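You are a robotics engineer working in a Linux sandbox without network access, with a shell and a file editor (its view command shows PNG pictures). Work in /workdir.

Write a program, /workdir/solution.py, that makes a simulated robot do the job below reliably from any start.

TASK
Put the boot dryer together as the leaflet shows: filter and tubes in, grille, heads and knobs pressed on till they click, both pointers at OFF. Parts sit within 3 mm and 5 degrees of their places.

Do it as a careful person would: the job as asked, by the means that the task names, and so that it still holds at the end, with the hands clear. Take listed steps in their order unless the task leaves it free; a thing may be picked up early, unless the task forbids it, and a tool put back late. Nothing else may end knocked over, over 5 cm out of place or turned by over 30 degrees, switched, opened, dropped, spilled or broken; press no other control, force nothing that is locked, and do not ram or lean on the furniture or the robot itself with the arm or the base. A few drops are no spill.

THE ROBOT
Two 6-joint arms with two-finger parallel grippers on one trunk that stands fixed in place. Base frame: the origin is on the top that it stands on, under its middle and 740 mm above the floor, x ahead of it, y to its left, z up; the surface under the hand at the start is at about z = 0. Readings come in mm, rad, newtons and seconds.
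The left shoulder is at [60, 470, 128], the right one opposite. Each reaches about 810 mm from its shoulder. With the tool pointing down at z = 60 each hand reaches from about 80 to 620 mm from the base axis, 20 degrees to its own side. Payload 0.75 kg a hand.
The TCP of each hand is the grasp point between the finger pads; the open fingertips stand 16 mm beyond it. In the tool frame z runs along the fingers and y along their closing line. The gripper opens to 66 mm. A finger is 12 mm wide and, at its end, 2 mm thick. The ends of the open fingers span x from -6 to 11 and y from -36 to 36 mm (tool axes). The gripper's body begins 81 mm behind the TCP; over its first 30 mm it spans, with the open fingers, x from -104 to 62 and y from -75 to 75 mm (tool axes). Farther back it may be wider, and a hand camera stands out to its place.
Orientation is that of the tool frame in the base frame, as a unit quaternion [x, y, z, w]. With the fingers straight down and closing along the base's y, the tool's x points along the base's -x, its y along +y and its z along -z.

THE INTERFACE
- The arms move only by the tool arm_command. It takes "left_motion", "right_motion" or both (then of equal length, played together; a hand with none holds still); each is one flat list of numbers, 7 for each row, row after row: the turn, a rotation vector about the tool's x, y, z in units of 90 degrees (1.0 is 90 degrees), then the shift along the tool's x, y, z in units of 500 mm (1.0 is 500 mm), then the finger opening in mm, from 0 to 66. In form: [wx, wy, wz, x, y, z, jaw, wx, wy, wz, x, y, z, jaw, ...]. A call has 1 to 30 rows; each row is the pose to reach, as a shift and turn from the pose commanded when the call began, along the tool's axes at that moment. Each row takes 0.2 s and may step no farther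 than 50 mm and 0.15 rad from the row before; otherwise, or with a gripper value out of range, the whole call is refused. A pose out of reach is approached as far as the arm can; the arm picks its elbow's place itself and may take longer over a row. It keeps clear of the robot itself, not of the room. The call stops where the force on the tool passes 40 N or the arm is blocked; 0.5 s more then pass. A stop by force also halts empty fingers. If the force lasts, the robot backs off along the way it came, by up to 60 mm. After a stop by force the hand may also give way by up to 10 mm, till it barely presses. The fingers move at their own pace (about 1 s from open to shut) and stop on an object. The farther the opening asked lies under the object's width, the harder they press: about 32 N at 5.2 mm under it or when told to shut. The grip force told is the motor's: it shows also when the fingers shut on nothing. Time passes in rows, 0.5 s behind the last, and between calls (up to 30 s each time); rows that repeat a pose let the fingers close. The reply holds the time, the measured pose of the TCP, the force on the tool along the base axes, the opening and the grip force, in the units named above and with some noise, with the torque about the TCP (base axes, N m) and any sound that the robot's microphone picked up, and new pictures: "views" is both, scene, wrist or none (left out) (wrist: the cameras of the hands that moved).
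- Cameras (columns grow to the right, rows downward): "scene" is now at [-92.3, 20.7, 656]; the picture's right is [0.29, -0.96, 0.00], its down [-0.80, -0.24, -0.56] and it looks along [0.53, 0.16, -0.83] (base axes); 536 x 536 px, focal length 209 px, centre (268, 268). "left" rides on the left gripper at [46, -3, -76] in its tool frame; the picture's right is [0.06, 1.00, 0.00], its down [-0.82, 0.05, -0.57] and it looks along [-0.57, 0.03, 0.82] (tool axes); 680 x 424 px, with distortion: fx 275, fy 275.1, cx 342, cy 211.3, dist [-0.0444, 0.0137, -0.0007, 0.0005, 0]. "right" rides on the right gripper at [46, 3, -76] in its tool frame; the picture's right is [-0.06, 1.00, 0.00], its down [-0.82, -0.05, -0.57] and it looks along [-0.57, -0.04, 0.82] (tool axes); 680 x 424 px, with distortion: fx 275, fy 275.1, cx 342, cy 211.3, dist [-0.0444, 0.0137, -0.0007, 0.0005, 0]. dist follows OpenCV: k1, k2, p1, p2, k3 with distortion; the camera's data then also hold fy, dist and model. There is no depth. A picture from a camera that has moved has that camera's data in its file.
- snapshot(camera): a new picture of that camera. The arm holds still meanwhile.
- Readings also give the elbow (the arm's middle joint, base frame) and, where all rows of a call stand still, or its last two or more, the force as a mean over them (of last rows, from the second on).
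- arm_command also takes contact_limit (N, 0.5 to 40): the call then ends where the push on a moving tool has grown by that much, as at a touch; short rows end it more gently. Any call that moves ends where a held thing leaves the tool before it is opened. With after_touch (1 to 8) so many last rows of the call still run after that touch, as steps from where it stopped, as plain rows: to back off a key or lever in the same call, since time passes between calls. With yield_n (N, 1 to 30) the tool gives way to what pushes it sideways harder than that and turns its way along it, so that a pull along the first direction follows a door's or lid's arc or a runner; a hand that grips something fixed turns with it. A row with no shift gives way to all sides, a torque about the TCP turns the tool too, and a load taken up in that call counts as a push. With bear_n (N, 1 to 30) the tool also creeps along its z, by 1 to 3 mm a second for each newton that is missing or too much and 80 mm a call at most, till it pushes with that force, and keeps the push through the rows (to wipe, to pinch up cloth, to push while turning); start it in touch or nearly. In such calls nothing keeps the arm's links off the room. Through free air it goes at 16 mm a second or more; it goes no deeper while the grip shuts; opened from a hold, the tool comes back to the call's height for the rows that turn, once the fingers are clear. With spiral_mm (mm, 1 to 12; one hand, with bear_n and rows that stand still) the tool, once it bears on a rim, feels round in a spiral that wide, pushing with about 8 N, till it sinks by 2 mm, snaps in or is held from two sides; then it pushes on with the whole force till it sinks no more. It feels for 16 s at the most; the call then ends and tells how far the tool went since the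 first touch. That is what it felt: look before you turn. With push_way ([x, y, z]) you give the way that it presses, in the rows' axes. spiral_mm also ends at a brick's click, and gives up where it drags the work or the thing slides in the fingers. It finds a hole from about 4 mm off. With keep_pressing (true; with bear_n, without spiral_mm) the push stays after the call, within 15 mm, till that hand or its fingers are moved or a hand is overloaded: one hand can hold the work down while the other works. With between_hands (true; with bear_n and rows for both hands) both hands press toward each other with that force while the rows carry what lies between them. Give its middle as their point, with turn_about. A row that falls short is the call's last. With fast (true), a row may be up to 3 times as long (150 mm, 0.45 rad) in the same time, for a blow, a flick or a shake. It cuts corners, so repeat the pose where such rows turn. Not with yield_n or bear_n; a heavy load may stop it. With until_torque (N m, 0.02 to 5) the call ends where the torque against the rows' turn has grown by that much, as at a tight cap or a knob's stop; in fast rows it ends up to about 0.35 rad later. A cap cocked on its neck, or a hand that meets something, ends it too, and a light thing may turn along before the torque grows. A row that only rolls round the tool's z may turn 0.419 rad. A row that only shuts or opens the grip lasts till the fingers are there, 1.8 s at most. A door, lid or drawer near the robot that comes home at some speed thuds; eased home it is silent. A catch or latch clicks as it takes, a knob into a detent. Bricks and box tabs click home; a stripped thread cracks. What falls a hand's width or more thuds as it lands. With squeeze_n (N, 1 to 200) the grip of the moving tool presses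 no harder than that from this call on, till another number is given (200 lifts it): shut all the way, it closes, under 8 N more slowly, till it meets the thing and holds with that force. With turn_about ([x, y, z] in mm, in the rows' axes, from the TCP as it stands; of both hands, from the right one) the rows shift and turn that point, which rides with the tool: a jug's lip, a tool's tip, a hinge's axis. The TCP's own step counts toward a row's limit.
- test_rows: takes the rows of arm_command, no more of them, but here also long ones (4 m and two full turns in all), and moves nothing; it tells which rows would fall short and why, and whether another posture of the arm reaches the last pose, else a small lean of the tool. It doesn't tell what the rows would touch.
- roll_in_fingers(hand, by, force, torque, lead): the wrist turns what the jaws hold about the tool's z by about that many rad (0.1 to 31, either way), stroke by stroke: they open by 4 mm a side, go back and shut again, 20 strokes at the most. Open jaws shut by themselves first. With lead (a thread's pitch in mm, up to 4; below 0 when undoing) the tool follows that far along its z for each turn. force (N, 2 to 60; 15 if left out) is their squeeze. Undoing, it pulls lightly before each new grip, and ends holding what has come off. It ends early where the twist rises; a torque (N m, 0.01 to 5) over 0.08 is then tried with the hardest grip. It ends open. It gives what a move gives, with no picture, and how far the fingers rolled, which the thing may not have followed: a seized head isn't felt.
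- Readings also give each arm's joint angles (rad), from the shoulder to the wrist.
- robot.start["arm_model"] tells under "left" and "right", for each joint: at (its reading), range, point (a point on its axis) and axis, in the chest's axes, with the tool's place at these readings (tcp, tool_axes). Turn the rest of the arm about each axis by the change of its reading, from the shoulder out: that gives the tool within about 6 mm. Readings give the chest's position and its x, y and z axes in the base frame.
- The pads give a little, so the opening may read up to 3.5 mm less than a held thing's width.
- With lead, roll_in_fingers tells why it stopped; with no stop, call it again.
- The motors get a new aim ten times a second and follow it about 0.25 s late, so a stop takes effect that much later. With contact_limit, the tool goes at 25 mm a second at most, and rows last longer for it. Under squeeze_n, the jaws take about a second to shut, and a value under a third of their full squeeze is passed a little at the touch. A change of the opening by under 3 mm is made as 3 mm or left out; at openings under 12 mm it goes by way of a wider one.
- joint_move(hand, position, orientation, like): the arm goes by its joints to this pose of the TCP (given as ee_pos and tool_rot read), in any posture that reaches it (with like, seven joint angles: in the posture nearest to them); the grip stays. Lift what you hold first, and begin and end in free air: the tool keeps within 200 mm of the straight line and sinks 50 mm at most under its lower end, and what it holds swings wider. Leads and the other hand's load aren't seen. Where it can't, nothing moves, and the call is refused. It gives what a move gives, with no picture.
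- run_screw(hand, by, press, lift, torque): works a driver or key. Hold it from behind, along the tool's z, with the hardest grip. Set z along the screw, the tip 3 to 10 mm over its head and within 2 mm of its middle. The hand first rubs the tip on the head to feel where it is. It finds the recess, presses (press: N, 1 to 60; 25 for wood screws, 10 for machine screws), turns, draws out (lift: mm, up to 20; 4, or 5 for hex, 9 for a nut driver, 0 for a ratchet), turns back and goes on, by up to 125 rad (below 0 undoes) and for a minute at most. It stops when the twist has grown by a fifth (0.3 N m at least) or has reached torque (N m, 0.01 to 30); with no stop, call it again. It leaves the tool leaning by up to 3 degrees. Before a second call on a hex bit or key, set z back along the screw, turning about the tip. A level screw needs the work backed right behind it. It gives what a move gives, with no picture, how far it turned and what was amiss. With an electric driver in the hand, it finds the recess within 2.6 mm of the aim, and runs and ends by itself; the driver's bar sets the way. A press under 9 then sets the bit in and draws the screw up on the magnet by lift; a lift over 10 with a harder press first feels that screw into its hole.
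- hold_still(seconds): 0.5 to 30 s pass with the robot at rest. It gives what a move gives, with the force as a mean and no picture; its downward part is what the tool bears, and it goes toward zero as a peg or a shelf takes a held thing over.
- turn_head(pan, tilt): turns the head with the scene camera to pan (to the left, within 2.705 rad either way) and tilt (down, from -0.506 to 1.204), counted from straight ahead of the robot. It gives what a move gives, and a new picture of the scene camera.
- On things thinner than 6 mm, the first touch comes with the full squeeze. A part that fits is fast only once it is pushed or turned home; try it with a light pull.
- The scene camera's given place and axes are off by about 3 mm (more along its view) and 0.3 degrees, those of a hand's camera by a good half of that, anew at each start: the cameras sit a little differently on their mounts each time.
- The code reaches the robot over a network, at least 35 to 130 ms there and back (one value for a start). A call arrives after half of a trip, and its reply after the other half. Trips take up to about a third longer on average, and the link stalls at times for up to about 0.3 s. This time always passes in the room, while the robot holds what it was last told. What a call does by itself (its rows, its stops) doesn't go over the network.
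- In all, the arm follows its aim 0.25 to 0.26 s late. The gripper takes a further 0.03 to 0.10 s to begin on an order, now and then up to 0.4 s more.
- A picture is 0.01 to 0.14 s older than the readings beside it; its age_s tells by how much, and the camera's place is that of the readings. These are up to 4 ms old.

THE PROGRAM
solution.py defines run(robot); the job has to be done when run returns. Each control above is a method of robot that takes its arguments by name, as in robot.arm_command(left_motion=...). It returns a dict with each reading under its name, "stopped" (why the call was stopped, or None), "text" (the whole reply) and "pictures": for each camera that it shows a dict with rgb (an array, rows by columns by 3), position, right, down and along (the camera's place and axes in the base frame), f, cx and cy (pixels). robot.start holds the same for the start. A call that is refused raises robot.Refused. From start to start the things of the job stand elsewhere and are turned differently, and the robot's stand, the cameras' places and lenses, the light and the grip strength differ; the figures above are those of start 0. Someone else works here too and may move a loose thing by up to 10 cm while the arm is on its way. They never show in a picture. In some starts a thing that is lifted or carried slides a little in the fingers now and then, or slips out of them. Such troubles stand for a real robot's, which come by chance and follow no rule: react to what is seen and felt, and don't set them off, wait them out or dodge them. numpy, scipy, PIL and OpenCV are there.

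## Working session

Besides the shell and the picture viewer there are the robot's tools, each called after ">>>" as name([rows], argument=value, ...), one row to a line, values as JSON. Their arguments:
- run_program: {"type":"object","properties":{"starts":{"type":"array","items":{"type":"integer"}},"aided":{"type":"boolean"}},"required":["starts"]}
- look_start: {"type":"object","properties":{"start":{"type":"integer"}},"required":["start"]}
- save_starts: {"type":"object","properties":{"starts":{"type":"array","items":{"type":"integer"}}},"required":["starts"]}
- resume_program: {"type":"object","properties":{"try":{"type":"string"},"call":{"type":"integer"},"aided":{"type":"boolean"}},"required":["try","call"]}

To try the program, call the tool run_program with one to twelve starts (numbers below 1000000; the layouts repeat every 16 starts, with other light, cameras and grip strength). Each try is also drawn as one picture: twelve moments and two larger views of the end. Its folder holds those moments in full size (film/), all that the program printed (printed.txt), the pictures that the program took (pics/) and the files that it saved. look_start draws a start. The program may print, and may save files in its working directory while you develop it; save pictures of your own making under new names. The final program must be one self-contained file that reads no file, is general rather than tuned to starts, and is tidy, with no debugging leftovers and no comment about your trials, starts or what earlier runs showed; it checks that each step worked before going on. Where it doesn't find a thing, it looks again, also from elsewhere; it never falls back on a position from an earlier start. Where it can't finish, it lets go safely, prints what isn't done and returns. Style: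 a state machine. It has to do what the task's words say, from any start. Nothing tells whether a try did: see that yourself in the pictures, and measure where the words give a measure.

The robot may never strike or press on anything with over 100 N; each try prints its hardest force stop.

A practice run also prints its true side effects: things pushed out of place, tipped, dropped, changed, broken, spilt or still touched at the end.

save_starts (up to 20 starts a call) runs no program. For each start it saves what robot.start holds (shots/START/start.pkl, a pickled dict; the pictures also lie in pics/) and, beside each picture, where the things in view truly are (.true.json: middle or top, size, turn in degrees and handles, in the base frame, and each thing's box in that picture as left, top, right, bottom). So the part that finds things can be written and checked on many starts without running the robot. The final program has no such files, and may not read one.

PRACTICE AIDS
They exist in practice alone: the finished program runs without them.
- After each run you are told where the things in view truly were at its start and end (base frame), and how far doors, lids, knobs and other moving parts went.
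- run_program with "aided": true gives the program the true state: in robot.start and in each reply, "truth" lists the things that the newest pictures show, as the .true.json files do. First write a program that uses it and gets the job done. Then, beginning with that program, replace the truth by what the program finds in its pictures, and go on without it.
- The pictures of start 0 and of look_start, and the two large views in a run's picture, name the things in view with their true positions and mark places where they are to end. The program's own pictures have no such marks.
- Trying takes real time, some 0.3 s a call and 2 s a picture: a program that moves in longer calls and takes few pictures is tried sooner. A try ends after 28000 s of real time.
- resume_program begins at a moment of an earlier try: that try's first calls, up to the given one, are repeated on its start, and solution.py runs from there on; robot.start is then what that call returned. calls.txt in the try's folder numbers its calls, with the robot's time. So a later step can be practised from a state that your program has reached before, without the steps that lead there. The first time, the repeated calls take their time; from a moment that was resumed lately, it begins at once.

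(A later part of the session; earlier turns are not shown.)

```bash
cd /workdir; cat src/d_finding.py
```

```text
# ---------------------------------------------------------------- finding things

def ramp(values, start, end):
    return np.clip((values - start) / (end - start), 0, 1)


def spots_round(centre, reach, step, heights=(0,)):
    """Spots (x, y, z, heading, pitch) within reach of the centre."""
    span = np.arange(-reach, reach + 1, step)
    spots = grid(span, span, heights, [0], [0])
    return spots[np.hypot(*spots.T[:2]) <= reach] + (*centre, 0, 0, 0)


def placed(spots):
    poses = spin(2, spots[:, 3]) @ spin(1, spots[:, 4])
    poses[:, :3, 3] = spots[:, :3]
    return poses


def peaks(rate, spots, steps, count):
    """Up to that many spots that are rated best in their neighbourhoods, with their ratings."""
    if not len(spots):
        return
    ratings = np.concatenate([rate(batch) for batch in np.array_split(spots, 1 + len(spots) // 4000)])
    nudges = np.unique(grid(*[(-step, 0, step) for step in steps]), axis=0)
    for _ in range(count):
        if ratings.max() < 0.3:
            return
        near = np.hypot(*(spots[:, :2] - spots[ratings.argmax(), :2]).T) < 3 * steps[0]
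        best = spots[near][np.argsort(-ratings[near])[:8]]
        ratings[near] = 0
        for scale in (0.6, 0.4, 0.25, 0.12):
            trials = best[:, None] + nudges * scale
            finer = rate(trials.reshape(-1, 5)).reshape(len(best), -1)
            best = trials[np.arange(len(best)), finer.argmax(1)]
        yield best[finer.max(1).argmax()], finer.max()


def spine(kind, poses):
    """Points along a part's axis."""
    return poses[..., None, :3, 3] + poses[..., None, :3, 2] * np.linspace(0.25, 0.7, 3)[:, None] * kind.height


def doubt_about(part, aside, turn):
    """The covariance of a part's pose. One that stands or lies flat can only slide and swing."""
    free = 1.0 if abs(math.sin(2 * lean(part.pose))) > 0.1 else 0.12
    middle = shift(*(part.pose @ part.kind.middle)[:3, 3])
    return carried_over(spread(aside, aside, free * aside, free * turn, free * turn, turn), inverse(part.pose) @ middle)


def support(points, dryer):
    """The height of what lies under each point: the dryer's deck or the table."""
    own = apply(inverse(dryer.pose), points)[..., :2]
    return np.where(((own > HOUSING.LOW[:2]) & (own < HOUSING.HIGH[:2])).all(-1), HOUSING.DECK, 0.0)


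def silhouette(view, thing):
    if thing.kind is LEAFLET:
        return view.hull(apply(thing.pose, LEAFLET.sheet([-215, 215], [-5, 310])))
    return np.max([view.hull(apply(thing.pose, np.vstack([circle(x, y, radius + 1.5, z, 16)[:, :3] for z in heights])))
                   for x, y, radius, *heights in thing.kind.solids], 0)


class Finder:
    """Finds things in a picture by their outlines and by how their colours stand out from the table's."""
    TABLE = grid(np.arange(-50, 560, 12), np.arange(-350, 500, 12), [0])

    def __init__(self, view, known):
        self.view = view
        view.blockers = list(known)
        self.taken = np.max([view.covered] + [silhouette(view, thing) for thing in known], 0)
        self.dryer = next((thing for thing in known if thing.kind is HOUSING), None)
        housing = deck = np.zeros_like(self.taken)
        if self.dryer:
            corners = apply(self.dryer.pose, grid(*zip(HOUSING.LOW - 3, HOUSING.HIGH + 3)))
            housing, deck = view.hull(corners), view.hull(corners[1::2]) & (self.taken == 0)

        red, green, blue = np.moveaxis(np.log((view.rgb + 8) / (330 - view.rgb)), -1, 0)
        self.over_deck = green - (np.median(green[deck > 0]) if deck.any() else 0)
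        tones = np.stack([blue - red, green - (red + blue) / 2, green], -1)
        pixels = view.project(self.TABLE)
        pixels = pixels[view.shows(pixels) & (view.lookup(self.taken | housing, pixels) == 0)]
        tones -= np.median(view.lookup(tones, pixels) if len(pixels) else tones.reshape(-1, 3), 0)
        plain = np.float32((np.abs(tones) < (0.15, 0.06, 0.7)).all(-1) & (self.taken | housing == 0))[..., None]
        tones -= cv2.GaussianBlur(tones * plain, (0, 0), 20) / (cv2.GaussianBlur(plain, (0, 0), 20)[..., None] + 0.02)
        self.tones = tones * np.float32((2, 2, 1))

        cool, green, light = np.moveaxis(tones, -1, 0)
        neutral = ramp(cool, 0.07, 0.2) * ramp(cool, 1.25, 1.0) * ramp(green, 0.25, 0.12)
        self.maps = {"white": neutral * np.where(housing, ramp(self.over_deck, 0.1, 0.45), ramp(light, -1.5, -1.0)),
                     "black": neutral * np.where(housing, ramp(self.over_deck, -0.3, -0.6), ramp(light, -0.35, -0.65)),
                     "grey": neutral * ramp(cool, 0.35, 0.5) * ramp(light - cool, -0.4, -0.65),
                     "paper": neutral * (1 - housing),
                     "blue": ramp(cool, 0.8, 1.2) * ramp(green, 0.25, 0.1),
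                     "teal": ramp(cool, 0.5, 0.9) * ramp(green, 0.12, 0.28),
                     "red": ramp(cool, -0.2, -0.5) * ramp(green, -0.25, -0.5),
                     "orange": ramp(cool, -0.1, -0.3) * ramp(green, -0.6, -0.4)}

    def claim(self, thing):
        """Takes a thing's pixels out of the search for others."""
        self.taken |= silhouette(self.view, thing)
        self.view.blockers.append(thing)

    def share(self, colour, pixels, unknown):
        """The mean likeness to a colour over each row of pixels. Those that tell nothing count less, as unknown."""
        free = self.view.shows(pixels) & (self.view.lookup(self.taken, pixels) == 0)
        return np.average(np.where(free, self.view.lookup(self.maps[colour], pixels), unknown), -1, 0.4 + 0.6 * free)

    def contrast(self, first, second):
        step = np.linalg.norm(self.view.lookup(self.tones, first) - self.view.lookup(self.tones, second), axis=-1)
        return np.where(self.view.shows(first) & self.view.shows(second), step / (step + 0.25), 0.3)

    def darkness(self, spots, around):
        light = [self.view.lookup(self.tones[..., 2], pixels).mean(-1) for pixels in (spots, around)]
        return np.where(self.view.shows(spots).all(-1), ramp(light[1] - light[0], 0, 0.7), 0.3)

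    def vacant(self, seat):
        """Whether the black mouth of the collar round a tube's seat shows."""
        pixels = self.view.project(apply(seat, circle(0, 0, 6, 21, 4)[:, :3]))
        return self.view.shows(pixels).all() and self.view.lookup(self.over_deck, pixels).mean() < -1.0

    def marks(self, poses, points):
        return self.view.project(np.einsum("nij,kj->nki", poses[:, :3, :3], points) + poses[:, None, :3, 3])

    def rate_dryer(self, poses):
        rim = np.vstack([grid(np.linspace(-140, 140, 7), [-90, 86]), grid([-160, 160], np.linspace(-70, 70, 4))])
        out = np.sign(rim) * (np.abs(rim) > (150, 80))
        deck = self.share("grey", self.marks(poses, np.c_[rim - 8 * out, np.full(len(rim), 66)]), 0.6)
        beyond = np.minimum(*[self.share("grey", self.marks(poses, np.c_[rim + 8 * out, np.full(len(rim), z)])[..., None, :], 0.3)
                              for z in (0, 66)])
        plain = self.marks(poses, np.array([(x, y, 66) for x in (-110, 110) for y in (-70, 60)]))
        sockets = [self.darkness(self.marks(poses, circle(x, y, inner - 8, top - 4, 4)[:, :3]), plain)
                   for x, y, _, inner, top in HOUSING.COLLARS[:4]]
        return 0.7 * (deck - beyond.mean(1)) + 0.3 * np.mean(sockets, 0)

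    def rate_leaflet(self, poses):
        inner, outer = ([LEAFLET.sheet([-210 - by, 210 + by], np.linspace(20, 290, 8)),
                         LEAFLET.sheet(np.linspace(-190, 190, 8), [-by, 306 + by])] for by in (-7, 7))
        inner, outer = self.marks(poses, np.vstack(inner)), self.marks(poses, np.vstack(outer))
        panel = self.darkness(self.marks(poses, LEAFLET.sheet([45, 105, 165], [50, 75])),
                              self.marks(poses, LEAFLET.sheet([-170, -20, 195], [50, 75])))
        facing = ((self.view.pose[:3, 3] - poses[:, :3, 3]) * poses[:, :3, 1]).sum(1) < 0
        return facing * (0.4 * self.share("paper", inner, 0.7) - 0.2 * self.share("paper", outer, 0.4)
                         + 0.5 * self.contrast(inner, outer).mean(1) + 0.2 * panel)

    def rate_part(self, kind, poses):
        view, axis = self.view, poses[:, None, :3, 2]
        sight = view.pose[:3, 3] - (poses[:, None, :3, 3] + axis * kind.height / 2)
        margin = np.maximum(1.5 * np.linalg.norm(sight, axis=-1, keepdims=True) / view.focal[0], 2.5)
        sight = unit(sight)
        across = unit(np.cross(axis, sight) + 1e-6 * poses[:, None, :3, 0])
        along, steep = np.cross(sight, across), (axis * sight).sum(-1, keepdims=True)
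        arc = np.linspace(0, math.pi, 7)[1:-1]
        sides = np.linspace(0.12, 0.88, 2 + int(kind.height // 20)) * kind.height
        angles = np.r_[arc, -arc, 0 * sides, 0 * sides + math.pi][:, None]
        heights = np.r_[0 * arc + kind.height, 0 * arc, sides, sides][:, None]
        radii = np.interp(heights, *np.array(kind.profile).T[::-1])
        middle = poses[:, None, :3, 3] + axis * heights
        rim = middle + radii * (np.cos(angles) * across + np.sin(angles) * np.abs(steep) * along)
        out = unit(np.cos(angles) * np.maximum(np.abs(steep), 0.3) * across + np.sin(angles) * along)
        inner, outer = view.project(rim - margin * out), view.project(rim + margin * out)
        core = view.project(poses[:, None, :3, 3] + axis * sides[:, None])
        fill = self.share(kind.colour, np.concatenate([inner, core], 1), 0.5)
        rating = fill * (0.6 + 0.5 * self.contrast(inner, outer).mean(1)) - 0.4 * self.share(kind.colour, outer, 0.2)
        if kind.bore:
            mouth = self.darkness(self.marks(poses, circle(0, 0, 2, kind.height, 3)[:, :3]), core)
            rating += np.where(axis[:, 0, 2] > 0.5, 0.3 * (mouth - 0.7), 0)
        return rating

    def sharpness(self, points):
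        """The pixels to a millimetre with which each point shows; none where it is hidden."""
        view, eye, local = self.view, self.view.pose[:3, 3], inverse(self.dryer.pose)
        pixels = view.project(points)
        free = view.shows(pixels) & (view.lookup(self.taken, pixels) == 0)
        free[free] = ~HOUSING.hides(apply(local, points[free]), apply(local, eye))
        return free * view.focal[0] / np.linalg.norm(points - eye, axis=-1)

    def best_pose(self, rate, places, headings, least):
        spots = (places[:, None] + np.outer(headings, (0, 0, 0, 1, 0))).reshape(-1, 5)
        spot, rating = max(peaks(lambda spots: rate(placed(spots)), spots, (16, 16, 0, 8 * DEG, 0), 6),
                           key=lambda peak: peak[1], default=(None, 0))
        return placed(spot[None])[0] if rating > least else None

    def find_dryer(self, centre, reach, headings):
        """The dryer's pose, or None."""
        places = spots_round(centre, reach, 16)
        grey = self.share("grey", self.view.project(places[:, None, :3] + HOUSING.DECK * UP), 0) > 0.3
        pose = self.best_pose(self.rate_dryer, places[grey], headings, 0.4)
        if pose is not None:
            fit = fit_thing(self.view, Thing(HOUSING, pose), spread(5, 5, 0.1, 0.001, 0.001, 0.025))
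            if fit and fit.matched > 0.55:
                return pose @ from_twist(fit.twist)
        return None

    def find_leaflet(self, centre, reach):
        """The leaflet's pose, or None."""
        return self.best_pose(self.rate_leaflet, spots_round(centre, reach, 16), np.arange(0, 360, 8) * DEG, 0.68)


class PartSearch:
    """Finds parts that stand or lie on the table or the deck. Several pictures also show parts that lean."""
    MIDDLE, REACH = (200, 0), 620

    def __init__(self, views, known):
        self.finders, self.known = [Finder(view, known) for view in views], known

    def room(self, points):
        return np.min([thing_distance(points, thing) for thing in self.known], 0)

    def unlikely(self, part):
        """A handicap for a part that is on its head, reaches into something, or leans without a thing to lean on."""
        skin = apply(part.pose, np.vstack([circle(0, 0, part.kind.radius, z, 24)[:, :3]
                                           for z in np.linspace(0, part.kind.height, 3 + int(part.kind.height // 8))]))
        room, leans = self.room(skin).min(), abs(math.sin(2 * lean(part.pose))) > 0.1
        return (0.15 * ramp(lean(part.pose), 100 * DEG, 150 * DEG) + 0.5 * ramp(skin[:, 2].min(), -4, -12)
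                + leans * 0.5 * (ramp(room, 5, 15) + ramp(room, -9, -18)))

    def pooled(self, points, value):
        """For each row of points, the mean of value(finder, rows) over the pictures, by how sharply they show it."""
        total, weights = np.zeros(len(points)), np.full(len(points), 1e-6)
        for finder in self.finders:
            weight = finder.sharpness(points).mean(1)
            rows = np.flatnonzero(weight)
            if len(rows):
                total[rows] += weight[rows] * value(finder, rows)
                weights += weight
        return total / weights

    def rate(self, kind, poses):
        return self.pooled(spine(kind, poses), lambda finder, rows: finder.rate_part(kind, poses[rows]))

    def edge_score(self, part):
        def score(finder, _):
            fit = refine_pose(finder.view, part, doubt_about(part, 2, 0.02), np.zeros(6))
            return fit.score if fit else 0

        return self.pooled(spine(part.kind, part.pose[None]), score)[0]

    def postures(self, kind):
        """For each way to rest: places of the part's middle, its turns (heading, pitch), search steps and a handicap."""
        places = spots_round(self.MIDDLE, self.REACH, 7)
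        places[:, 2] = support(places[:, :3], self.finders[0].dryer)
        yield places + (0, 0, kind.height / 2, 0, 0), grid([0], [0]), (7, 7, 0, 0, 0), 0.0
        yield places + (0, 0, kind.radius, 0, 0), grid(np.arange(0, 180, 12), [90]), (7, 7, 0, 12 * DEG, 0), 0.05
        if len(self.finders) > 1:
            places = spots_round(self.MIDDLE, self.REACH, 12, np.arange(kind.radius, 150, 12))
            room = self.room(places[:, :3])
            places = places[(room > kind.radius / 3) & (room < math.hypot(kind.radius, kind.height / 2) + 4)]
            yield places, grid(np.arange(0, 360, 30), (30, 55, 78)), (10, 10, 10, 25 * DEG, 20 * DEG), 0.12

    def proposals(self, kind):
        """Parts of a kind that may be there by their colour, each with the score of its edges."""
        def poses(spots):
            return placed(spots) @ inverse(kind.middle)

        for places, turns, steps, handicap in self.postures(kind):
            middles = places[:, None, :3]
            likeness = self.pooled(middles, lambda finder, rows: finder.share(
                kind.colour, finder.view.project(middles[rows]), 0))
            places = places[likeness > (0.6 if steps[2] else 0.3)]
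            spots = (places[:, None] + np.c_[np.zeros((len(turns), 3)), turns * DEG]).reshape(-1, 5)
            for spot, _ in peaks(lambda spots: self.rate(kind, poses(spots)), spots, steps, 5):
                for pose in poses(spot[None]) @ np.array([np.eye(4), kind.flip]):
                    part = Thing(kind, pose)
                    yield part, self.edge_score(part) - handicap - self.unlikely(part)

    def find(self, kinds, least):
        """Those of the wanted parts that show well enough, the best match first."""
        wanted, found = list(kinds), []
        trials = [trial for kind in dict.fromkeys(kinds) for trial in self.proposals(kind)]
        while trials:
            ratings = [edges + self.rate(part.kind, part.pose[None])[0] for part, edges in trials]
            if max(ratings) < least:
                break
            part = trials[np.argmax(ratings)][0]
            part.rating = max(ratings)
            found.append(part)
            wanted.remove(part.kind)
            for finder in self.finders:
                finder.claim(part)
            trials = [trial for trial in trials if trial[0].kind in wanted]
        return found
```

```bash
cd /workdir; cat src/f_plan.py
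```

```text
# ---------------------------------------------------------------- planning

POST = (np.array([0.0, 0.0, 0.0]), np.array([-160.0, 0.0, 640.0]), 42.0)
POST_FOOT = (0, 0, 50, -10, 12)


def hand_balls(gap):
    """Balls (x, y, z, radius) that cover the hand. The camera guides the fingertips, so they need less room."""
    finger = [(x, gap / 2 + y, z, radius) for y, z, radius, xs in (
        (1, 15, -3, (-5, 10)), (4, 2, -1, (-5, 9)), (8, -14, 5, (-7, 9)), (14, -32, 13, (-8, 10)),
        (22, -55, 21, (-4, 4))) for x in xs]
    body = [(x, y, -96, 15) for x in (-50, -18, 15, 47) for y in (-60, -30, 0, 30, 60)]
    body += [(-89, y, -96, 15) for y in (-30, 0, 30)] + [(46, 0, -84, 14)]
    wrist = [(0, 0, -135, 48), (-60, 0, -135, 40), (0, 0, -190, 50)]
    return np.array(finger + [(x, -y, z, radius) for x, y, z, radius in finger] + body + wrist, float)


def part_balls(kind, pose):
    angles = np.arange(8) * math.pi / 4
    heights = np.linspace(3, kind.height - 3, 2 + int(kind.height // 35))
    points = [((kind.radius - 3) * math.cos(a), (kind.radius - 3) * math.sin(a), z) for a in angles for z in heights]
    return np.c_[apply(pose, points), np.full(len(points), 4.0)]


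def box_distance(excess):
    return np.linalg.norm(np.maximum(excess, 0), axis=-1) + np.minimum(excess.max(-1), 0)


def cylinder_distance(points, x, y, radius, bottom, top):
    return box_distance(np.stack([np.hypot(points[..., 0] - x, points[..., 1] - y) - radius,
                                  np.abs(points[..., 2] - (bottom + top) / 2) - (top - bottom) / 2], -1))


def rod_distance(points, start, end, radius):
    axis = end - start
    share = np.clip(((points - start) * axis).sum(-1) / (axis ** 2).sum(-1), 0, 1)
    return np.linalg.norm(points - start - share[..., None] * axis, axis=-1) - radius


def thing_distance(points, thing):
    own = apply(inverse(thing.pose), points)
    if thing.kind is LEAFLET:
        return LEAFLET.distance(own)
    if thing.kind is HOUSING:
        box = box_distance(np.abs(own - (HOUSING.LOW + HOUSING.HIGH) / 2) - (HOUSING.HIGH - HOUSING.LOW) / 2)
        return np.min([box] + [cylinder_distance(own, *solid) for solid in HOUSING.solids + HOUSING.SHAFTS], 0)
    return cylinder_distance(own, 0, 0, thing.kind.radius, 0, thing.kind.height)


def grip_pose(kind, tilt, tips):
    """The tool's pose in a part's frame, leaning toward x, with the fingertips that far above the part's bottom."""
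    overhang = (16 - PAD) * math.cos(tilt) + max(11 * math.sin(tilt), -6 * math.sin(tilt))
    return shift(z=tips + overhang) @ spin(1, math.pi - tilt) @ shift(z=-PAD)


def opening_for(kind):
    return min(OPEN, 2 * kind.radius + 12)


@dataclass
class Grasp:
    """An arm and its tool's pose in the frame of the part to be picked up, or a stack of such poses."""
    arm: Arm
    tool: np.ndarray
    cost: float


class Planner:
    """Finds grasps and routes that keep the arms clear of everything known. It works with true joint angles.

    The hands stay above its floor. Its whim is a random share in the costs, so that a failed grasp isn't repeated,
    and its daring is how much less room than usual will do to pick a part up.
    """
    ROOM = 5.0
    STANDOFF = 70.0
    TILTS = np.array([10, 20, 0, 30, 37, 44, 50, 57, -12, 65, -25, 75, 90, -40, -55, -70, -90]) * DEG
    BEARINGS = np.arange(30) * 12 * DEG

    def __init__(self, arms, things):
        self.arms, self.things = arms, things
        self.floor = self.whim = self.daring = 0.0
        self.random = np.random.default_rng(0)

    def clearance(self, arm, q, gap, load=None, between=None, without=(), parked=False):
        """The least room round the arm for each of a stack of joint vectors.

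        The load is a set of balls in the tool's frame; the thing named by between may lie between the fingers.
        """
        elbow, wrist, tool = arm.kinematics.frames(q)
        shoulder, elbow, wrist = arm.kinematics.shoulder, elbow[:, None, :3, 3], wrist[:, None, :3, 3]
        balls = hand_balls(gap) if load is None else np.vstack([hand_balls(gap), load])
        hand = np.einsum("nij,kj->nki", tool[:, :3, :3], balls[:, :3]) + tool[:, None, :3, 3]
        shares = np.linspace(0.2, 1, 6)[:, None]
        points = np.concatenate([hand, shoulder + shares * (elbow - shoulder), wrist + shares * (elbow - wrist)], 1)
        radii = np.r_[balls[:, 3], np.full(12, 42.0)]

        room = np.min([points[..., 2], rod_distance(points, *POST), cylinder_distance(points, *POST_FOOT)], 0)
        for thing in self.things:
            if thing not in without:
                distance = thing_distance(points, thing)
                if thing is between:
                    distance[:, :20] = np.inf
                room = np.minimum(room, distance)
        for other in self.arms:
            if other is not arm:
                joints = other.kinematics.frames(other.rest if parked else other.kinematics.solve(other.pose))
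                corners = [other.kinematics.shoulder] + [frame[:3, 3] for frame in joints]
                for start, end, radius in zip(corners, corners[1:], (55, 55, 110)):
                    room = np.minimum(room, rod_distance(points, start, end, radius))
        own = np.min([cylinder_distance(hand, *shoulder[:2], 112, -10, 14), rod_distance(hand, shoulder, elbow, 45),
                      cylinder_distance(hand, *shoulder[:2], 78, -10, 90), hand[..., 2] - self.floor], 0)
        room[:, :len(balls)] = np.minimum(room[:, :len(balls)], own)
        return (room - radii).min(1)

    def rate(self, arm, tracks, gap, slack=0.0, **options):
        """The cost of each track (a short run of tool poses); infinite where the arm can't follow it freely."""
        q = arm.kinematics.solve(tracks)
        margin = arm.margin(q).min(1)
        good = (margin > -0.015 * slack) & (np.abs(np.diff(q, axis=1)).max((1, 2), initial=0) < 0.9)
        cost = np.full(len(tracks), np.inf)
        if good.any():
            q, margin = q[good], margin[good]
            room = self.clearance(arm, q.reshape(-1, 6), gap, parked=True, **options).reshape(len(q), -1).min(1)
            strain = 4 * np.maximum(0.3 - margin, 0) + 0.5 * np.abs(q[..., 3]).max(1) + 0.1 * np.abs(q[..., 5]).max(1)
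            cost[good] = np.where(room > self.ROOM - slack, 30 / np.clip(room, 1, 25) + strain, np.inf)
        return cost

    def pick_costs(self, arm, part, tools):
        poses = part.pose @ tools
        tracks = np.stack([poses @ shift(z=-self.STANDOFF), poses @ shift(z=-30), poses, moved(poses, (0, 0, 45))], 1)
        level, cost = np.abs(poses[:, 2, 1]) < 0.12, np.full(len(tools), np.inf)
        cost[level] = self.rate(arm, tracks[level], opening_for(part.kind), self.daring, between=part)
        return cost

    def place_costs(self, arm, part, goal, tools, slack=0.0):
        poses = moved(goal, part.kind.proud * UP) @ tools
        tracks = np.stack([moved(poses, (0, 0, 65)), moved(poses, (0, 0, 30)), poses, poses @ shift(z=-50)], 1)
        level, cost = np.abs(poses[:, 2, 1]) < 0.2, np.full(len(tools), np.inf)
        cost[level] = self.rate(arm, tracks[level], opening_for(part.kind), slack, without=(part,))
        return cost

    def holds(self, kind, steepest=90.0, by_foot=False):
        """The ways to hold a kind of part, each from all sides."""
        holds, end = [], kind.flip if by_foot else np.eye(4)
        for tilt, arm, tips in itertools.product(self.TILTS[np.abs(self.TILTS) <= steepest * DEG], self.arms, kind.grips):
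            tool = grip_pose(kind, tilt, tips)
            foot_unseen = unit(inverse(tool @ arm.mount)[:3, 3])[2] < math.cos(37 * DEG)
            cost = 1.5 * abs(tilt - 15 * DEG) + 1.5 * (tilt < 0) + 2.5 * foot_unseen + self.random.uniform(0, self.whim)
            holds.append(Grasp(arm, end @ spin(2, self.BEARINGS) @ tool, cost))
        return holds

    def misturn(self, part):
        """What it costs for a part to arrive turned by each of the bearings."""
        return np.abs(wrap(self.BEARINGS)) * 4 + 3 * (self.BEARINGS > 0) if part.aimed else 0 * self.BEARINGS

    def grasp(self, part, goal, holds=None):
        """The best grasp that takes the part to the goal, or None."""
        best = Grasp(None, None, np.inf)
        for hold in self.holds(part.kind, part.kind.steepest) if holds is None else holds:
            cost = hold.cost + (self.pick_costs(hold.arm, part, hold.tool) if hold.cost + 2.4 < best.cost else np.inf)
            if np.min(cost) + 1.2 < best.cost:
                placing = self.place_costs(hold.arm, part, goal, hold.tool)
                cost += [(np.roll(placing, -side) + self.misturn(part)).min() for side in range(len(placing))]
                if cost.min() < best.cost:
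                    best = Grasp(hold.arm, hold.tool[cost.argmin()], cost.min())
        return best if best.arm else None

    def arrival(self, arm, part, goal, tool):
        """The turn about its axis with which the held part is best set down at the goal, or None."""
        turns = spin(2, self.BEARINGS)
        cost = self.place_costs(arm, part, goal, turns @ tool, slack=3.0) + self.misturn(part)
        return turns[cost.argmin()] if cost.min() < np.inf else None

    def rests(self, part):
        """Poses at free spots of the table where the part may be put aside, standing ones first."""
        spots = grid(np.arange(130, 460, 30), np.arange(-330, 340, 30), [20])
        room = np.min([thing_distance(spots, thing) for thing in self.things if thing is not part]
                      + [rod_distance(spots, *POST)]
                      + [cylinder_distance(spots, *arm.kinematics.shoulder[:2], 140, 0, 90) for arm in self.arms], 0)
        worth, chosen = np.minimum(room, 130) - 0.1 * np.linalg.norm(spots - part.pose[:3, 3], axis=1), []
        for index in np.argsort(-worth):
            if room[index] > part.kind.radius + 35 and all(np.linalg.norm(spots[index] - spots[i]) > 85 for i in chosen):
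                chosen.append(index)
        standing = [shift(*spots[index, :2]) for index in chosen[:8]]
        lying = shift(z=part.kind.radius) @ spin(1, math.pi / 2) @ inverse(part.kind.middle)
        return standing + [shift(*spots[index, :2]) @ spin(2, angle) @ lying
                           for index in chosen[:4] if room[index] > part.kind.height / 2 + 30
                           for angle in np.arange(8) * math.pi / 4]

    def relay(self, part, goal=None):
        """A grasp and a rest on the table from which the part can go on to the goal or be stood up; or None."""
        kind, start = part.kind, part.pose
        takes = [hold for hold in self.holds(kind) + self.holds(kind, by_foot=True)
                 if self.pick_costs(hold.arm, part, hold.tool).min() < np.inf]
        gives = [hold for hold in self.holds(kind, kind.steepest)
                 if goal is not None and self.place_costs(hold.arm, part, goal, hold.tool).min() < np.inf]
        for rest in self.rests(part):
            grasp = self.grasp(part, rest, takes)
            if grasp:
                part.pose = rest
                onward = goal is None or self.grasp(part, goal, gives) or (
                    lean(rest) > 1 and not kind.bore and self.grasp(part, shift(*rest[:2, 3]), self.holds(kind)))
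                part.pose = start
                if onward:
                    return grasp, rest
        return None

    def blocked_by(self, part, goal, others):
        """Whether the part could be taken if the others weren't there."""
        everything = list(self.things)
        self.things[:] = [thing for thing in everything if thing not in others]
        free = self.grasp(part, goal) or self.relay(part, goal)
        self.things[:] = everything
        return bool(free)

    def route(self, arm, goal, gap, load=None, without=()):
        """Joint readings that lead to the tool pose with room to spare, or None."""
        start, end = arm.kinematics.solve(arm.pose), arm.kinematics.solve(goal)
        ends = arm.kinematics.forward(np.array([start, end]))[:, :3, 3]
        snug = self.clearance(arm, np.array([start, end]), gap, load, without=without)

        def cost(first, last):
            reach = np.abs(last - first) @ (550, 550, 400, 150, 200, 100)
            q = np.linspace(first, last, 3 + int(reach / 25))
            away = np.linalg.norm(arm.kinematics.forward(q)[:, None, :3, 3] - ends, axis=-1)
            needed = np.minimum((snug - 4 + 0.25 * np.maximum(away - 15, 0)).min(1), 28)
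            return reach + 150 if (self.clearance(arm, q, gap, load, without=without) > needed).all() else np.inf

        if cost(start, end) < np.inf:
            return [arm.calibration.readings_for(arm, goal)]
        exits, entries = [(0.0, start)], [(0.0, end)]
        for attempt in range(8):
            for anchor, found, other in ((start, exits, end), (end, entries, start)):
                for via in self.detours(arm, anchor, other, attempt):
                    found.append((cost(anchor, via), via))
                found[:] = sorted((item for item in found if item[0] < np.inf), key=lambda item: item[0])
            pairs = sorted(((a + b + np.abs(p - r) @ (550, 550, 400, 150, 200, 100), i, j)
                            for i, (a, p) in enumerate(exits) for j, (b, r) in enumerate(entries)))
            tried = pairs[:40] + [pairs[k] for k in np.sort(self.random.choice(len(pairs), min(60, len(pairs)), False))]
            for _, i, j in tried:
                if cost(exits[i][1], entries[j][1]) < np.inf:
                    vias = [exits[i][1]] * (i > 0) + [entries[j][1]] * (j > 0) + [end]
                    return [arm.calibration.readings_for(arm, arm.kinematics.forward(via)) for via in vias]
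        return None

    def detours(self, arm, anchor, other, attempt):
        """Postures above the anchor, straight up at first and then scattered."""
        pose = arm.kinematics.forward(anchor)
        if attempt == 0:
            vias = arm.kinematics.solve(np.array([moved(pose, (0, 0, rise)) for rise in (40, 80, 130, 190, 260)]))
        else:
            vias = anchor + self.random.uniform(0, 0.6, (14, 1)) * (other - anchor)
            vias += self.random.normal((0, -0.3, 0, 0, 0, 0), (0.1, 0.2, 0.25, 0.1, 0.2, 0.1), (14, 6)) \
                * (0.7 + 0.2 * attempt)
        return vias[arm.margin(vias) > 0]
```

```bash
cd /workdir; cat src/c_vision.py
```

```text
# ---------------------------------------------------------------- pictures

FINGER_OUTLINE = np.array([[10.5, -0.3, 17.5], [10.5, 3, 17.5], [22.5, 28, -39], [25, 28, -46], [25, 90, -46],
                           [-24, 90, -62], [-22, 0.8, -60], [-2, -0.3, 12]])


class View:
    """A picture with its lens. Its pose is the camera's: x to the right, y down, z along the view."""

    def __init__(self, picture):
        self.rgb = cv2.GaussianBlur(np.asarray(picture["rgb"], np.float32), (0, 0), 0.6)
        self.size = np.array(self.rgb.shape[1::-1])
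        self.focal = np.array([picture["f"], picture.get("fy", picture["f"])])
        self.centre = np.array([picture["cx"], picture["cy"]])
        self.lens = np.array(picture.get("dist", np.zeros(5)))
        axes = Rotation.from_matrix(np.array([picture["right"], picture["down"], picture["along"]]).T)
        self.pose = make_pose(axes.as_matrix(), picture["position"])
        self.covered = np.zeros(self.rgb.shape[:2], np.uint8)
        self.blockers = []

    def pixels(self, points):
        """Projects points that are given in the camera's frame."""
        flat = np.clip(points[..., :2] / np.maximum(points[..., 2:], 1.0), -4, 4)
        x, y = flat[..., 0], flat[..., 1]
        k1, k2, p1, p2 = self.lens[:4]
        square = np.minimum(x * x + y * y, 2.5)
        radial = 1 + k1 * square + k2 * square ** 2
        bent = np.stack([x * radial + 2 * p1 * x * y + p2 * (square + 2 * x * x),
                         y * radial + 2 * p2 * x * y + p1 * (square + 2 * y * y)], -1)
        return bent * self.focal + self.centre

    def project(self, points):
        return self.pixels(apply(inverse(self.pose), points))

    def cover_fingers(self, mount, gap):
        for side in (-1, 1):
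            outline = (FINGER_OUTLINE + (0, gap / 2, 0)) * (1, side, 1)
            dense = np.vstack([np.linspace(a, b, 8) for a, b in zip(outline, np.roll(outline, -1, 0))])
            cv2.fillPoly(self.covered, [np.round(self.pixels(apply(inverse(mount), dense))).astype(np.int32)], 1)
        self.covered = cv2.dilate(self.covered, np.ones((9, 9), np.uint8))

    def hull(self, points):
        """A mask of the pixels that the convex hull of the points fills."""
        local = apply(inverse(self.pose), points)
        mask = np.zeros_like(self.covered)
        if (local[:, 2] > 20).sum() > 2:
            cv2.fillConvexPoly(mask, cv2.convexHull(np.round(self.pixels(local[local[:, 2] > 20])).astype(np.int32)), 1)
        return mask

    def lookup(self, image, pixels):
        index = np.clip(np.round(pixels).astype(int), 0, self.size - 1)
        return image[index[..., 1], index[..., 0]]

    def sample(self, image, pixels):
        grid = pixels.reshape(len(pixels), -1, 2).astype(np.float32)
        values = cv2.remap(image, grid[..., 0], grid[..., 1], cv2.INTER_LINEAR, borderMode=cv2.BORDER_REPLICATE)
        return values.reshape(pixels.shape[:-1] + image.shape[2:])

    def shows(self, pixels):
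        inside = ((pixels > 3) & (pixels < self.size - 4)).all(-1)
        return inside & (self.lookup(self.covered, pixels) == 0)


def hidden_by(solids, points, eye, growth):
    """Which points lie behind one of the upright cylinders (x, y, radius, bottom, top), seen from the eye."""
    ray = eye - points
    rise = np.where(np.abs(ray[:, 2]) < 1e-6, 1e-6, ray[:, 2])
    run = np.maximum((ray[:, :2] ** 2).sum(1), 1e-9)
    hidden = np.zeros(len(points), bool)
    for x, y, radius, bottom, top in solids:
        ends = np.sort([(bottom - growth - points[:, 2]) / rise, (top + growth - points[:, 2]) / rise], 0)
        offset = points[:, :2] - (x, y)
        first, last = np.maximum(ends[0], 0), np.minimum(ends[1], 1)
        share = np.clip(-(offset * ray[:, :2]).sum(1) / run, first, np.maximum(first, last))
        hidden |= (first < last) & (np.linalg.norm(offset + share[:, None] * ray[:, :2], axis=1) < radius + growth)
    return hidden


def in_sight(view, thing, points):
    """Which of the points, given in the base frame, no other known thing hides."""
    clear = np.ones(len(points), bool)
    for other in view.blockers:
        if other is not thing:
            local = inverse(other.pose)
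            own, eye = apply(local, points), apply(local, view.pose[:3, 3])
            clear &= ~hidden_by(other.kind.solids, own, eye, 1.0)
            if other.kind is HOUSING:
                clear &= ~HOUSING.hides(own, eye)
    return clear


class Outline:
    """The visible edges of a thing at a trial pose, as they fall into a picture."""

    def __init__(self, view, thing, pose):
        local = inverse(view.pose) @ pose
        eye = inverse(local)[:3, 3]
        edges = thing.kind.edges(eye)
        edges = edges[~hidden_by(thing.kind.solids, edges[:, :3], eye, -0.05)]
        pixels = view.pixels(apply(local, edges[:, :3]))
        edges = edges[view.shows(pixels) & in_sight(view, thing, apply(pose, edges[:, :3]))]
        points = edges[:, :3]
        self.pixels = view.pixels(apply(local, points))

        def flow(directions):
            return (view.pixels(apply(local, points + 0.01 * directions)) - self.pixels) / 0.01

        self.along = unit(flow(edges[:, 3:6]))
        self.normal = self.along[:, ::-1] * (-1, 1)
        self.polarity = np.sign((flow(edges[:, 6:]) * self.normal).sum(1))
        self.flow = np.stack([flow(axis) for axis in np.eye(3)]
                             + [flow(np.cross(axis, points) / 100) * 100 for axis in np.eye(3)], -1)

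    def strength(self, steps):
        """How strong an edge of the expected sort each colour step across the outline is."""
        polarity = self.polarity.reshape((-1,) + (1,) * (steps.ndim - 2))
        return np.where(polarity == 0, np.sqrt((steps ** 2).mean(-1)), np.maximum(polarity * steps.mean(-1), 0))

    def profiles(self, view, reach):
        """The edge strength on a short line across each sample, in half pixels."""
        offsets = np.arange(-reach - 1, reach + 1.1, 0.5)
        line = self.pixels[:, None] + self.normal[:, None] * offsets[:, None]
        colours = sum(view.sample(view.rgb, line + aside * self.along[:, None]) for aside in (-1, 0, 1)) / 3
        strength = self.strength(colours[:, 2:] - colours[:, :-2])
        return offsets[1:-1], strength * view.shows(line[:, 1:-1])


@dataclass
class Fit:
    twist: np.ndarray
    covariance: np.ndarray
    matched: float
    count: int
    score: float


def rough_poses(view, thing, covariance):
    """A few twists within the uncertainty that lay the thing's outline on edges of the picture."""
    outline = Outline(view, thing, thing.pose)
    if len(outline.pixels) < 12:
        return []
    root = np.linalg.cholesky(covariance)
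    doubt = np.sqrt(((outline.flow @ root) ** 2).sum((1, 2)).mean())
    starts = [np.zeros(6)]
    if doubt < 2:
        return starts
    smooth = cv2.GaussianBlur(view.rgb, (0, 0), min(2.2, 0.7 + doubt / 8))
    slopes = [cv2.Sobel(smooth, -1, *order) / 8 * (view.covered == 0)[..., None] for order in ((1, 0), (0, 1))]
    random = np.random.default_rng(0)

    def rate(draws):
        pixels = outline.pixels[:, None] + np.einsum("nij,kj->nki", outline.flow, draws @ root.T)
        steps = sum(view.lookup(slopes[i], pixels) * outline.normal[:, i, None, None] for i in (0, 1))
        strength = outline.strength(steps)
        return (strength / (strength + 2.5)).mean(0) - 0.002 * (draws ** 2).sum(1)

    draws = random.normal(size=(int(min(5000, 400 + 12 * doubt ** 2)), 6)) * 1.4
    rating = rate(draws)
    for _ in range(3):
        best = draws[rating.argmax()]
        for scale in (4, 2):
            near = best + random.normal(size=(120, 6)) * min(0.7, scale / doubt)
            near[0] = best
            best = near[rate(near).argmax()]
        starts.append(root @ best)
        apart = np.abs(outline.flow[::6] @ root @ (draws - best).T).max(1).mean(0)
        rating[apart < 4] = -1
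    return starts


def refine_pose(view, thing, covariance, twist):
    prior = inverse(covariance)
    for width in (2.5, 1.2, 0.7):
        outline = Outline(view, thing, thing.pose @ from_twist(twist))
        count = len(outline.pixels)
        if count < 12:
            return None
        offsets, strength = outline.profiles(view, math.ceil(2.5 * width))
        before, middle, after = strength[:, :-2], strength[:, 1:-1], strength[:, 2:]
        peaks = np.where((middle >= before) & (middle > after) & (middle > 1.5), middle / (middle + 5), 0)
        places = offsets[1:-1] + 0.25 * (before - after) / np.minimum(before - 2 * middle + after, -1e-6)
        jacobian = np.einsum("ni,nij->nj", outline.normal, outline.flow)
        step, rows = np.zeros(6), np.arange(count)
        for _ in range(5):
            misses = np.where(peaks > 0, places, 99) - (jacobian @ step)[:, None]
            support = peaks / (1 + (misses / width) ** 2) ** 2
            chosen = support.argmax(1)
            weight, miss = support[rows, chosen], misses[rows, chosen]
            information = jacobian.T @ (jacobian * weight[:, None])
            step += np.linalg.solve(information + prior, jacobian.T @ (weight * miss) - prior @ (twist + step))
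        twist = to_twist(from_twist(twist) @ from_twist(step))
    matched = float(((np.abs(miss) < 0.8) & (peaks[rows, chosen] > 0.3)).mean())
    score = (weight.sum() - 0.5 * twist @ prior @ twist) / (count + 20)
    return Fit(twist, inverse(information + prior), matched, count, score)


def fit_thing(view, thing, covariance):
    """The twist that takes the thing's pose to where the picture shows it, or None if it is out of view."""
    fits = [refine_pose(view, thing, covariance, start) for start in rough_poses(view, thing, covariance)]
    return max((fit for fit in fits if fit), key=lambda fit: fit.score, default=None)


def right_way_round(view, part):
    """By how many edge samples the picture speaks for the part's ends being as they are thought, and not swapped."""
    view = copy.copy(view)
    view.blockers = [thing for thing in view.blockers if thing is not part]
    fits = [refine_pose(view, Thing(Marked(part.kind), pose), spread(1, 1, 1, 0.01, 0.01, 0.001), np.zeros(6))
            for pose in (part.pose, part.pose @ part.kind.flip)]
    return np.subtract(*[(fit.matched - 0.5) * fit.count if fit else 0.0 for fit in fits])


def pointer_angle(view, knob):
    """The way that the stripe on a knob points, in the knob's frame, or None if it doesn't show."""
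    def green(angles, along, across):
        points = np.c_[grid(along, across), np.full(len(along) * len(across), knob.kind.height + 0.4)]
        pixels = view.project(apply(knob.pose, points @ spin(2, -angles)[:, :3, :3]))
        return view.sample(view.rgb, pixels)[..., 1] * (1 if knob.kind.colour == "red" else -1)

    if unit(apply(inverse(knob.pose), view.pose[:3, 3]) - knob.kind.height * UP)[2] < math.sin(18 * DEG):
        return None
    angles, along, across = np.arange(0, 360, 2) * DEG, np.linspace(5.5, 13, 12), np.linspace(-3.5, 3.5, 29)
    rays = green(angles, along, [-1, 0, 1]).mean(1)
    plain, angle = np.median(rays), angles[rays.argmax()]
    if rays.max() - plain < 20:
        return None
    stripe = green(np.array([angle]), along, across).reshape(len(along), -1) - plain
    weight = np.maximum(stripe - 0.4 * stripe.max(1, keepdims=True), 1e-6)
    return angle + math.atan(np.polyfit(along, weight @ across / weight.sum(1), 1)[0])
```

```bash
cd /workdir; cat dev/debug.py; cat /tmp/b.py; cat dev/tr.sh dev/sum.sh dev/sab.py; cat dev/load.py; ls runs | tail -40
```

```text
# ================= development wrapper =================
import pickle as _pk, os as _os, time as _time
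np.set_printoptions(precision=1, suppress=True, linewidth=200)
_LOG = open('trace.txt', 'w') if __name__ != 'solution' or not _os.path.exists('dev') else None
_print = print
def log(*a): _print(*a, file=_LOG, flush=True)
def print(*a): log('!!', *a); _print(f'#{_R.n}', *a)
class _Rec:
    def __init__(s, robot):
        s._r = robot; s.start = robot.start; s.Refused = robot.Refused; s.log = [('start', {}, s._strip(robot.start))]; s.n = 0; s.truth = robot.start.get('truth'); s.clock = 0
    def _strip(s, r):
        r = dict(r)
        if 'pictures' in r: r['pictures'] = {c: {k: (v if k != 'rgb' else int(np.asarray(v)[::7, ::7].astype(int).sum())) for k, v in p.items()} for c, p in r['pictures'].items()}
        return r
    def __getattr__(s, name):
        def call(**kw):
            r = getattr(s._r, name)(**kw); s.n += 1; s.log.append((name, kw, s._strip(r)))
            s.truth = r.get('truth', s.truth); s.clock = r.get('clock', s.clock)
            if name != 'snapshot':
                extra = [l for l in r['text'].split('\n') if not l.startswith(('clock', 'left_', 'right_', 'chest', 'head pan', 'left joints allow', 'right joints allow'))]
                if extra or r['stopped']: log(f'   #{s.n} t={s.clock} {name}', {k: v for k, v in kw.items() if 'motion' not in k}, '|', ' / '.join(extra)[:300])
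            return r
        return call
_R = None
_fit_thing = fit_thing
def fit_thing(view, thing, covariance):
    f = _fit_thing(view, thing, covariance)
    if f: log(f'   #{_R.n} fit{"" if view.size[0] == 680 else "-scene"} {thing.kind.name}: m={f.matched:.2f} n={f.count} s={f.score:.2f} d={f.twist[:3]} {np.degrees(f.twist[3:])}')
    else: log(f'   #{_R.n} fit {thing.kind.name}: none')
    _R.fits.append((_R.n, thing.kind.name, thing.pose.copy(), covariance, view.pose.copy(), [(o.kind.name, o.pose.copy()) for o in view.blockers if o is not thing], f and dict(vars(f))))
    return f
def _tr(p):
    c = apply(p.pose, (0, 0, p.kind.height / 2)); T = [o for o in (_R.truth or []) if o['name'] == p.kind.name]
    if not T: return ''
    o = min(T, key=lambda o: np.linalg.norm(o['centre'] - c)); return f" truth {o['centre']} yaw {o['yaw']} tilt {o['tilt']}"
def _desc(p): return f"{p.kind.name}@{apply(p.pose, (0, 0, p.kind.height / 2))} lean {lean(p.pose) / DEG:.0f} yaw {heading(p.pose) / DEG:.1f}"
def _wrap(cls, name, after=None, before=None):
    f = getattr(cls, name)
    def g(self, *a, **k):
        if before: before(self, *a, **k)
        r = f(self, *a, **k)
        if after: after(self, r, *a, **k)
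        return r
    g.__name__ = name; setattr(cls, name, g)
def _state(name):
    def before(j):
        log(f'#{_R.n} t={_R.clock} cpu={_time.process_time():.0f} {name.upper()}' + (f' {j.arm.side} {_desc(j.part)} tilt {180 - lean(j.tool) / DEG:.0f} aside={j.aside is not None}' if name == 'approach' else ''))
        _R.states.append((_R.n, name, [(t.kind.name, t.pose.copy()) for t in j.bench.things]))
    _wrap(Job, name, before=before)
for _n in 'stow survey calibrate search choose inspect approach take lift carry align press twist verify tamp put_aside follow_slip recover give_up'.split(): _state(_n)
_wrap(PartSearch, 'find', lambda s, r, kinds, least: log(f'   #{_R.n} search', [k.name for k in kinds] if len(kinds) < 5 else len(kinds), least, *[f'\n      {_desc(p)} r={p.rating:.2f}{_tr(p)}' for p in r]))
_wrap(Bench, 'lose', lambda s, r, p: log('   lost', _desc(p)))
_wrap(Arm, 'settle', lambda s, r, pose, point, *a, **k: log('   settled', apply(s.pose, point) - apply(pose, point), np.degrees(to_twist(s.pose @ inverse(pose))[3:]), f'#{_R.n}'))
_wrap(Arm, 'push', lambda s, r, pose, trail, force: log(f'   #{_R.n} push {force:.0f} h={s.pose[2, 3] - _J.over(0)[2, 3]:.1f} off', apply(s.pose, _J.grip[:3, 3])[:2] - apply(pose, _J.grip[:3, 3])[:2], 'F', s.force, 'gap', s.gap))
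_wrap(Job, 'look_in_hand', lambda j, r: log('   pads in part', apply(inverse(j.grip), PAD * UP), 'gap', j.arm.gap, _desc(j.part), _tr(j.part)))
_wrap(Job, 'verify', lambda j, r: log('   RESULT', _desc(j.part), 'rel', (inverse(j.bench.goal(j.step)) @ j.part.pose)[:3, 3], r.__name__, f'turn {heading(inverse(j.bench.goal(j.step)) @ j.part.pose) / DEG:.1f}', _tr(j.part)))
def run(robot):
    global _R, _J
    _R = _Rec(robot); _R.fits = []; _R.states = []
    try: _J = Job(_R); _J.run()
    except Exception:
        import traceback; log(traceback.format_exc()); raise
    finally: _pk.dump((_R.log, _R.fits), open('log.pkl', 'wb')); _pk.dump(_R.states, open('states.pkl', 'wb')); _print(f'calls {_R.n} cpu {_time.process_time():.0f}')
MODES, N = "S", 250
def me(r): return min(T(r)[1:], key=lambda o: np.linalg.norm(o[:3] - (444, 52, 149)))
go((0, 0, 0), 0, 4, squeeze_n=2); go((0, 0, 0), 41, 3); r = go((0, 0, 0), 50, 2, squeeze_n=200)
stat = {k: [] for k in MODES}; b0 = T(r)[0]; home = me(r); Y = R[:, 1] * (1, 1, 0); X = np.cross(Y, (0, 0, 1))
for i in range(N):
    mode = MODES[rng.integers(len(MODES))]; off = (T(r)[0] - b0)[:3]
    go(p0 + off - r[SIDE + '_ee_pos'] + (0, 0, 3), 50, 1); r = go((0, 0, 0), 0)
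    r = go(np.r_[rng.normal(0, 2.5, 2), rng.uniform(-5, 1)], 0, 2); m00 = me(r)
    if mode == 'S':
        go((0, 0, 0), 0, 2, squeeze_n=2); t = R.T @ (0, 0, -22) / 500
        r = robot.arm_command(left_motion=[float(v) for k in range(1, 7) for v in [0, 0, 0, *(t * k / 6), 0]])
    pre = T(r); m0 = me(r)
    r = go((0, 0, 0), 66, squeeze_n=200); A = T(r); m1 = me(r)
    r = robot.hold_still(seconds=0.5); B = T(r); m2 = me(r)
    base = np.abs(B[0] - pre[0]).sum(); bad = int(base > 1 or m1[3] > 1 or m2[3] > 0 or np.abs(m2 - m1).sum() > 1)
    stat[mode].append((m00[3], m0[3], bad, m1[3] > 0))
    if bad:
        d = (m0 - home)[:3] - (pre[0] - b0)[:3]
        print(i, mode, 'xyh', np.round([d @ X, d @ Y, d[2]], 1), 'tilts', m0[3], m1[3], m2[3], 'base', base)
        r = robot.hold_still(seconds=6)
        if me(r)[3] > 3 or abs(me(r)[2] - 149) > 2: break
for k, v in stat.items():
    v = np.reshape(v, (-1, 4)); print(k, len(v), 'bad', v[:, 2].sum(), 'rocking', v[:, 3].sum(), 'tilts', np.bincount(v[:, 0].astype(int)), np.bincount(v[:, 1].astype(int)))
#!/bin/bash
# tr.sh RUN FROM TO [pattern] : trace lines between calls
awk -v a=$2 -v b=$3 '{ if (match($0, /#[0-9]+/)) n = substr($0, RSTART + 1, RLENGTH - 1) + 0; if (n >= a && n <= b) print }' /workdir/runs/$1*/trace.txt | grep -v "settled\|CALIBRATE\|fit-scene\|SURVEY\|CHOOSE" | grep -E "${4:-.}" | sed 's/ t=[0-9.]* cpu=[0-9]*//; s/  */ /g' | cut -c1-${W:-190}
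#!/bin/bash
# sum.sh RUNPREFIX : short summary per start
for d in /workdir/runs/$1*; do echo "== $(basename $d)"; grep "!!\|lost\|TAMP\|TWIST\|SEARCH\|PUT_ASIDE\|Traceback\|Error\|stopped\|thud\|heard: [^s]" $d/trace.txt | cut -c1-${2:-150} | head -${3:-14}; done

# ================= drop test (development) =================
_dropped, _lift, _srng = set(), Job.lift, []
def lift(self):
    state = _lift(self)
    if not _srng: _srng.append(np.random.default_rng(int(abs(self.robot.start['left_ee_pos'][0] * 1000 + self.robot.start['right_ee_pos'][1] * 10)) + SAB_SEED))
    rng, arm, key = _srng[0], self.arm, self.bench.steps.index(self.step)
    if self.aside is not None or key in _dropped or self.part.kind.name not in SAB_KINDS: return state
    _dropped.add(key)
    self.turn = self.planner.arrival(arm, self.part, self.bench.goal(self.step), inverse(self.grip))
    route = self.turn is not None and self.planner.route(arm, self.over(self.step.entry + 25), arm.gap, self.load, without=(self.part,))
    if not route: return state
    poses = []; arm.play = poses.extend; arm.travel(route); del arm.play
    k = max(2, int(len(poses) * rng.uniform(0.2, 1.05))); arm.play(poses[:k]); angle = 0
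    if rng.uniform() < SAB_TUMBLE:
        for a in rng.permutation([-80, -65, -50, 50, 65, 80]):
            for rise in (0, 40, 80):
                P = moved(arm.pose, rise * UP) @ spin(1, a * DEG)
                if not angle and self.planner.rate(arm, np.array([[blend(arm.pose, P, s) for s in (0.3, 0.6, 1)]]), arm.gap, load=self.load, without=(self.part,))[0] < np.inf:
                    arm.move(P); angle = a
    arm.jaw = OPEN; arm.play([arm.command] * 3 if angle else (poses[k:k + 3] + [poses[min(k + 2, len(poses) - 1)]] * 3))
    print('DROP', self.part.kind.name, f'{k}/{len(poses)} angle {angle} from', (arm.pose @ self.grip)[:3, 3].round(), [(o['centre'], o['tilt']) for o in _R.truth if o['name'] == self.part.kind.name])
    raise Slipped('dropped')
Job.lift = lift
SAB_KINDS = 'air filter, filter grille, heat knob, timer knob, glove tube, boot tube, glove head, boot head'
SAB_SEED, SAB_TUMBLE = 0, 0.4
import sys, pickle, glob, os, importlib.util, numpy as np, cv2
np.set_printoptions(precision=2, suppress=True, linewidth=200)
def core():
    src = ''.join(open(f).read() for f in sorted(glob.glob('/workdir/src/*.py')))
    open('/tmp/core.py', 'w').write(src)
    spec = importlib.util.spec_from_file_location('core', '/tmp/core.py'); m = importlib.util.module_from_spec(spec); sys.modules['core'] = m; spec.loader.exec_module(m); return m
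class Run:
    def __init__(s, name):
        s.dir = glob.glob(f'/workdir/runs/{name}*')[0] if not os.path.isdir(f'/workdir/runs/{name}') else f'/workdir/runs/{name}'
        s.log, s.fits = pickle.load(open(s.dir + '/log.pkl', 'rb')); s.files = {}
        left = {c: sorted(glob.glob(f'{s.dir}/pics/*_{c}.png'), key=lambda f: int(os.path.basename(f).split('_')[0])) for c in ('left', 'right', 'scene')}
        for n, (name, kw, r) in enumerate(s.log):
            for c in r.get('pictures', {}):
                if left[c]: s.files[n, c] = left[c].pop(0)
    def picture(s, n, c=None):
        P = s.log[n][2]['pictures']; c = c or list(P)[0]
        rgb = cv2.imread(s.files[n, c])[..., ::-1]
        assert int(rgb[::7, ::7].astype(int).sum()) == P[c]['rgb'], (n, c, s.files[n, c])
        return c, {**P[c], 'rgb': rgb}
    def reply(s, n):
        while 'clock' not in s.log[n][2]: n -= 1
        return s.log[n][2]
    def view(s, m, n, pose=None):
        c, p = s.picture(n); v = m.View(p)
        if c != 'scene':
            st = s.log[0][2]; T = m.make_pose(m.Rotation.from_quat(st[c + '_tool_rot']).as_matrix(), st[c + '_ee_pos'])
            v.mount = m.inverse(T) @ m.View(s.picture(0, c)[1]).pose; v.gap = s.reply(n)[c + '_finger_gap']; v.cover_fingers(v.mount, v.gap)
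        if pose is not None: v.pose = pose
        return v
import json
def shot(i):
    st = pickle.load(open(f'/workdir/shots/{i}/start.pkl', 'rb')); T = json.load(open(f'/workdir/shots/{i}/pics/000_scene.true.json'))
    return st, (T if isinstance(T, list) else T.get('things', T))
SHOTS = sorted(int(os.path.basename(d)) for d in glob.glob('/workdir/shots/*'))
013_start19
013_start20
013_start21
013_start22
013_start23
014_start18
014_start20
014_start21
014_start24
014_start25
014_start26
015_start27
015_start28
015_start29
015_start30
016_start0
017_start0
017_start9
018_start32
018_start33
018_start34
018_start35
018_start36
018_start37
018_start38
018_start39
019_start40
019_start41
019_start42
019_start43
019_start44
019_start45
019_start46
019_start47
020_start46
021_start46
022_start46
023_start46
024_start46
025_start46
```

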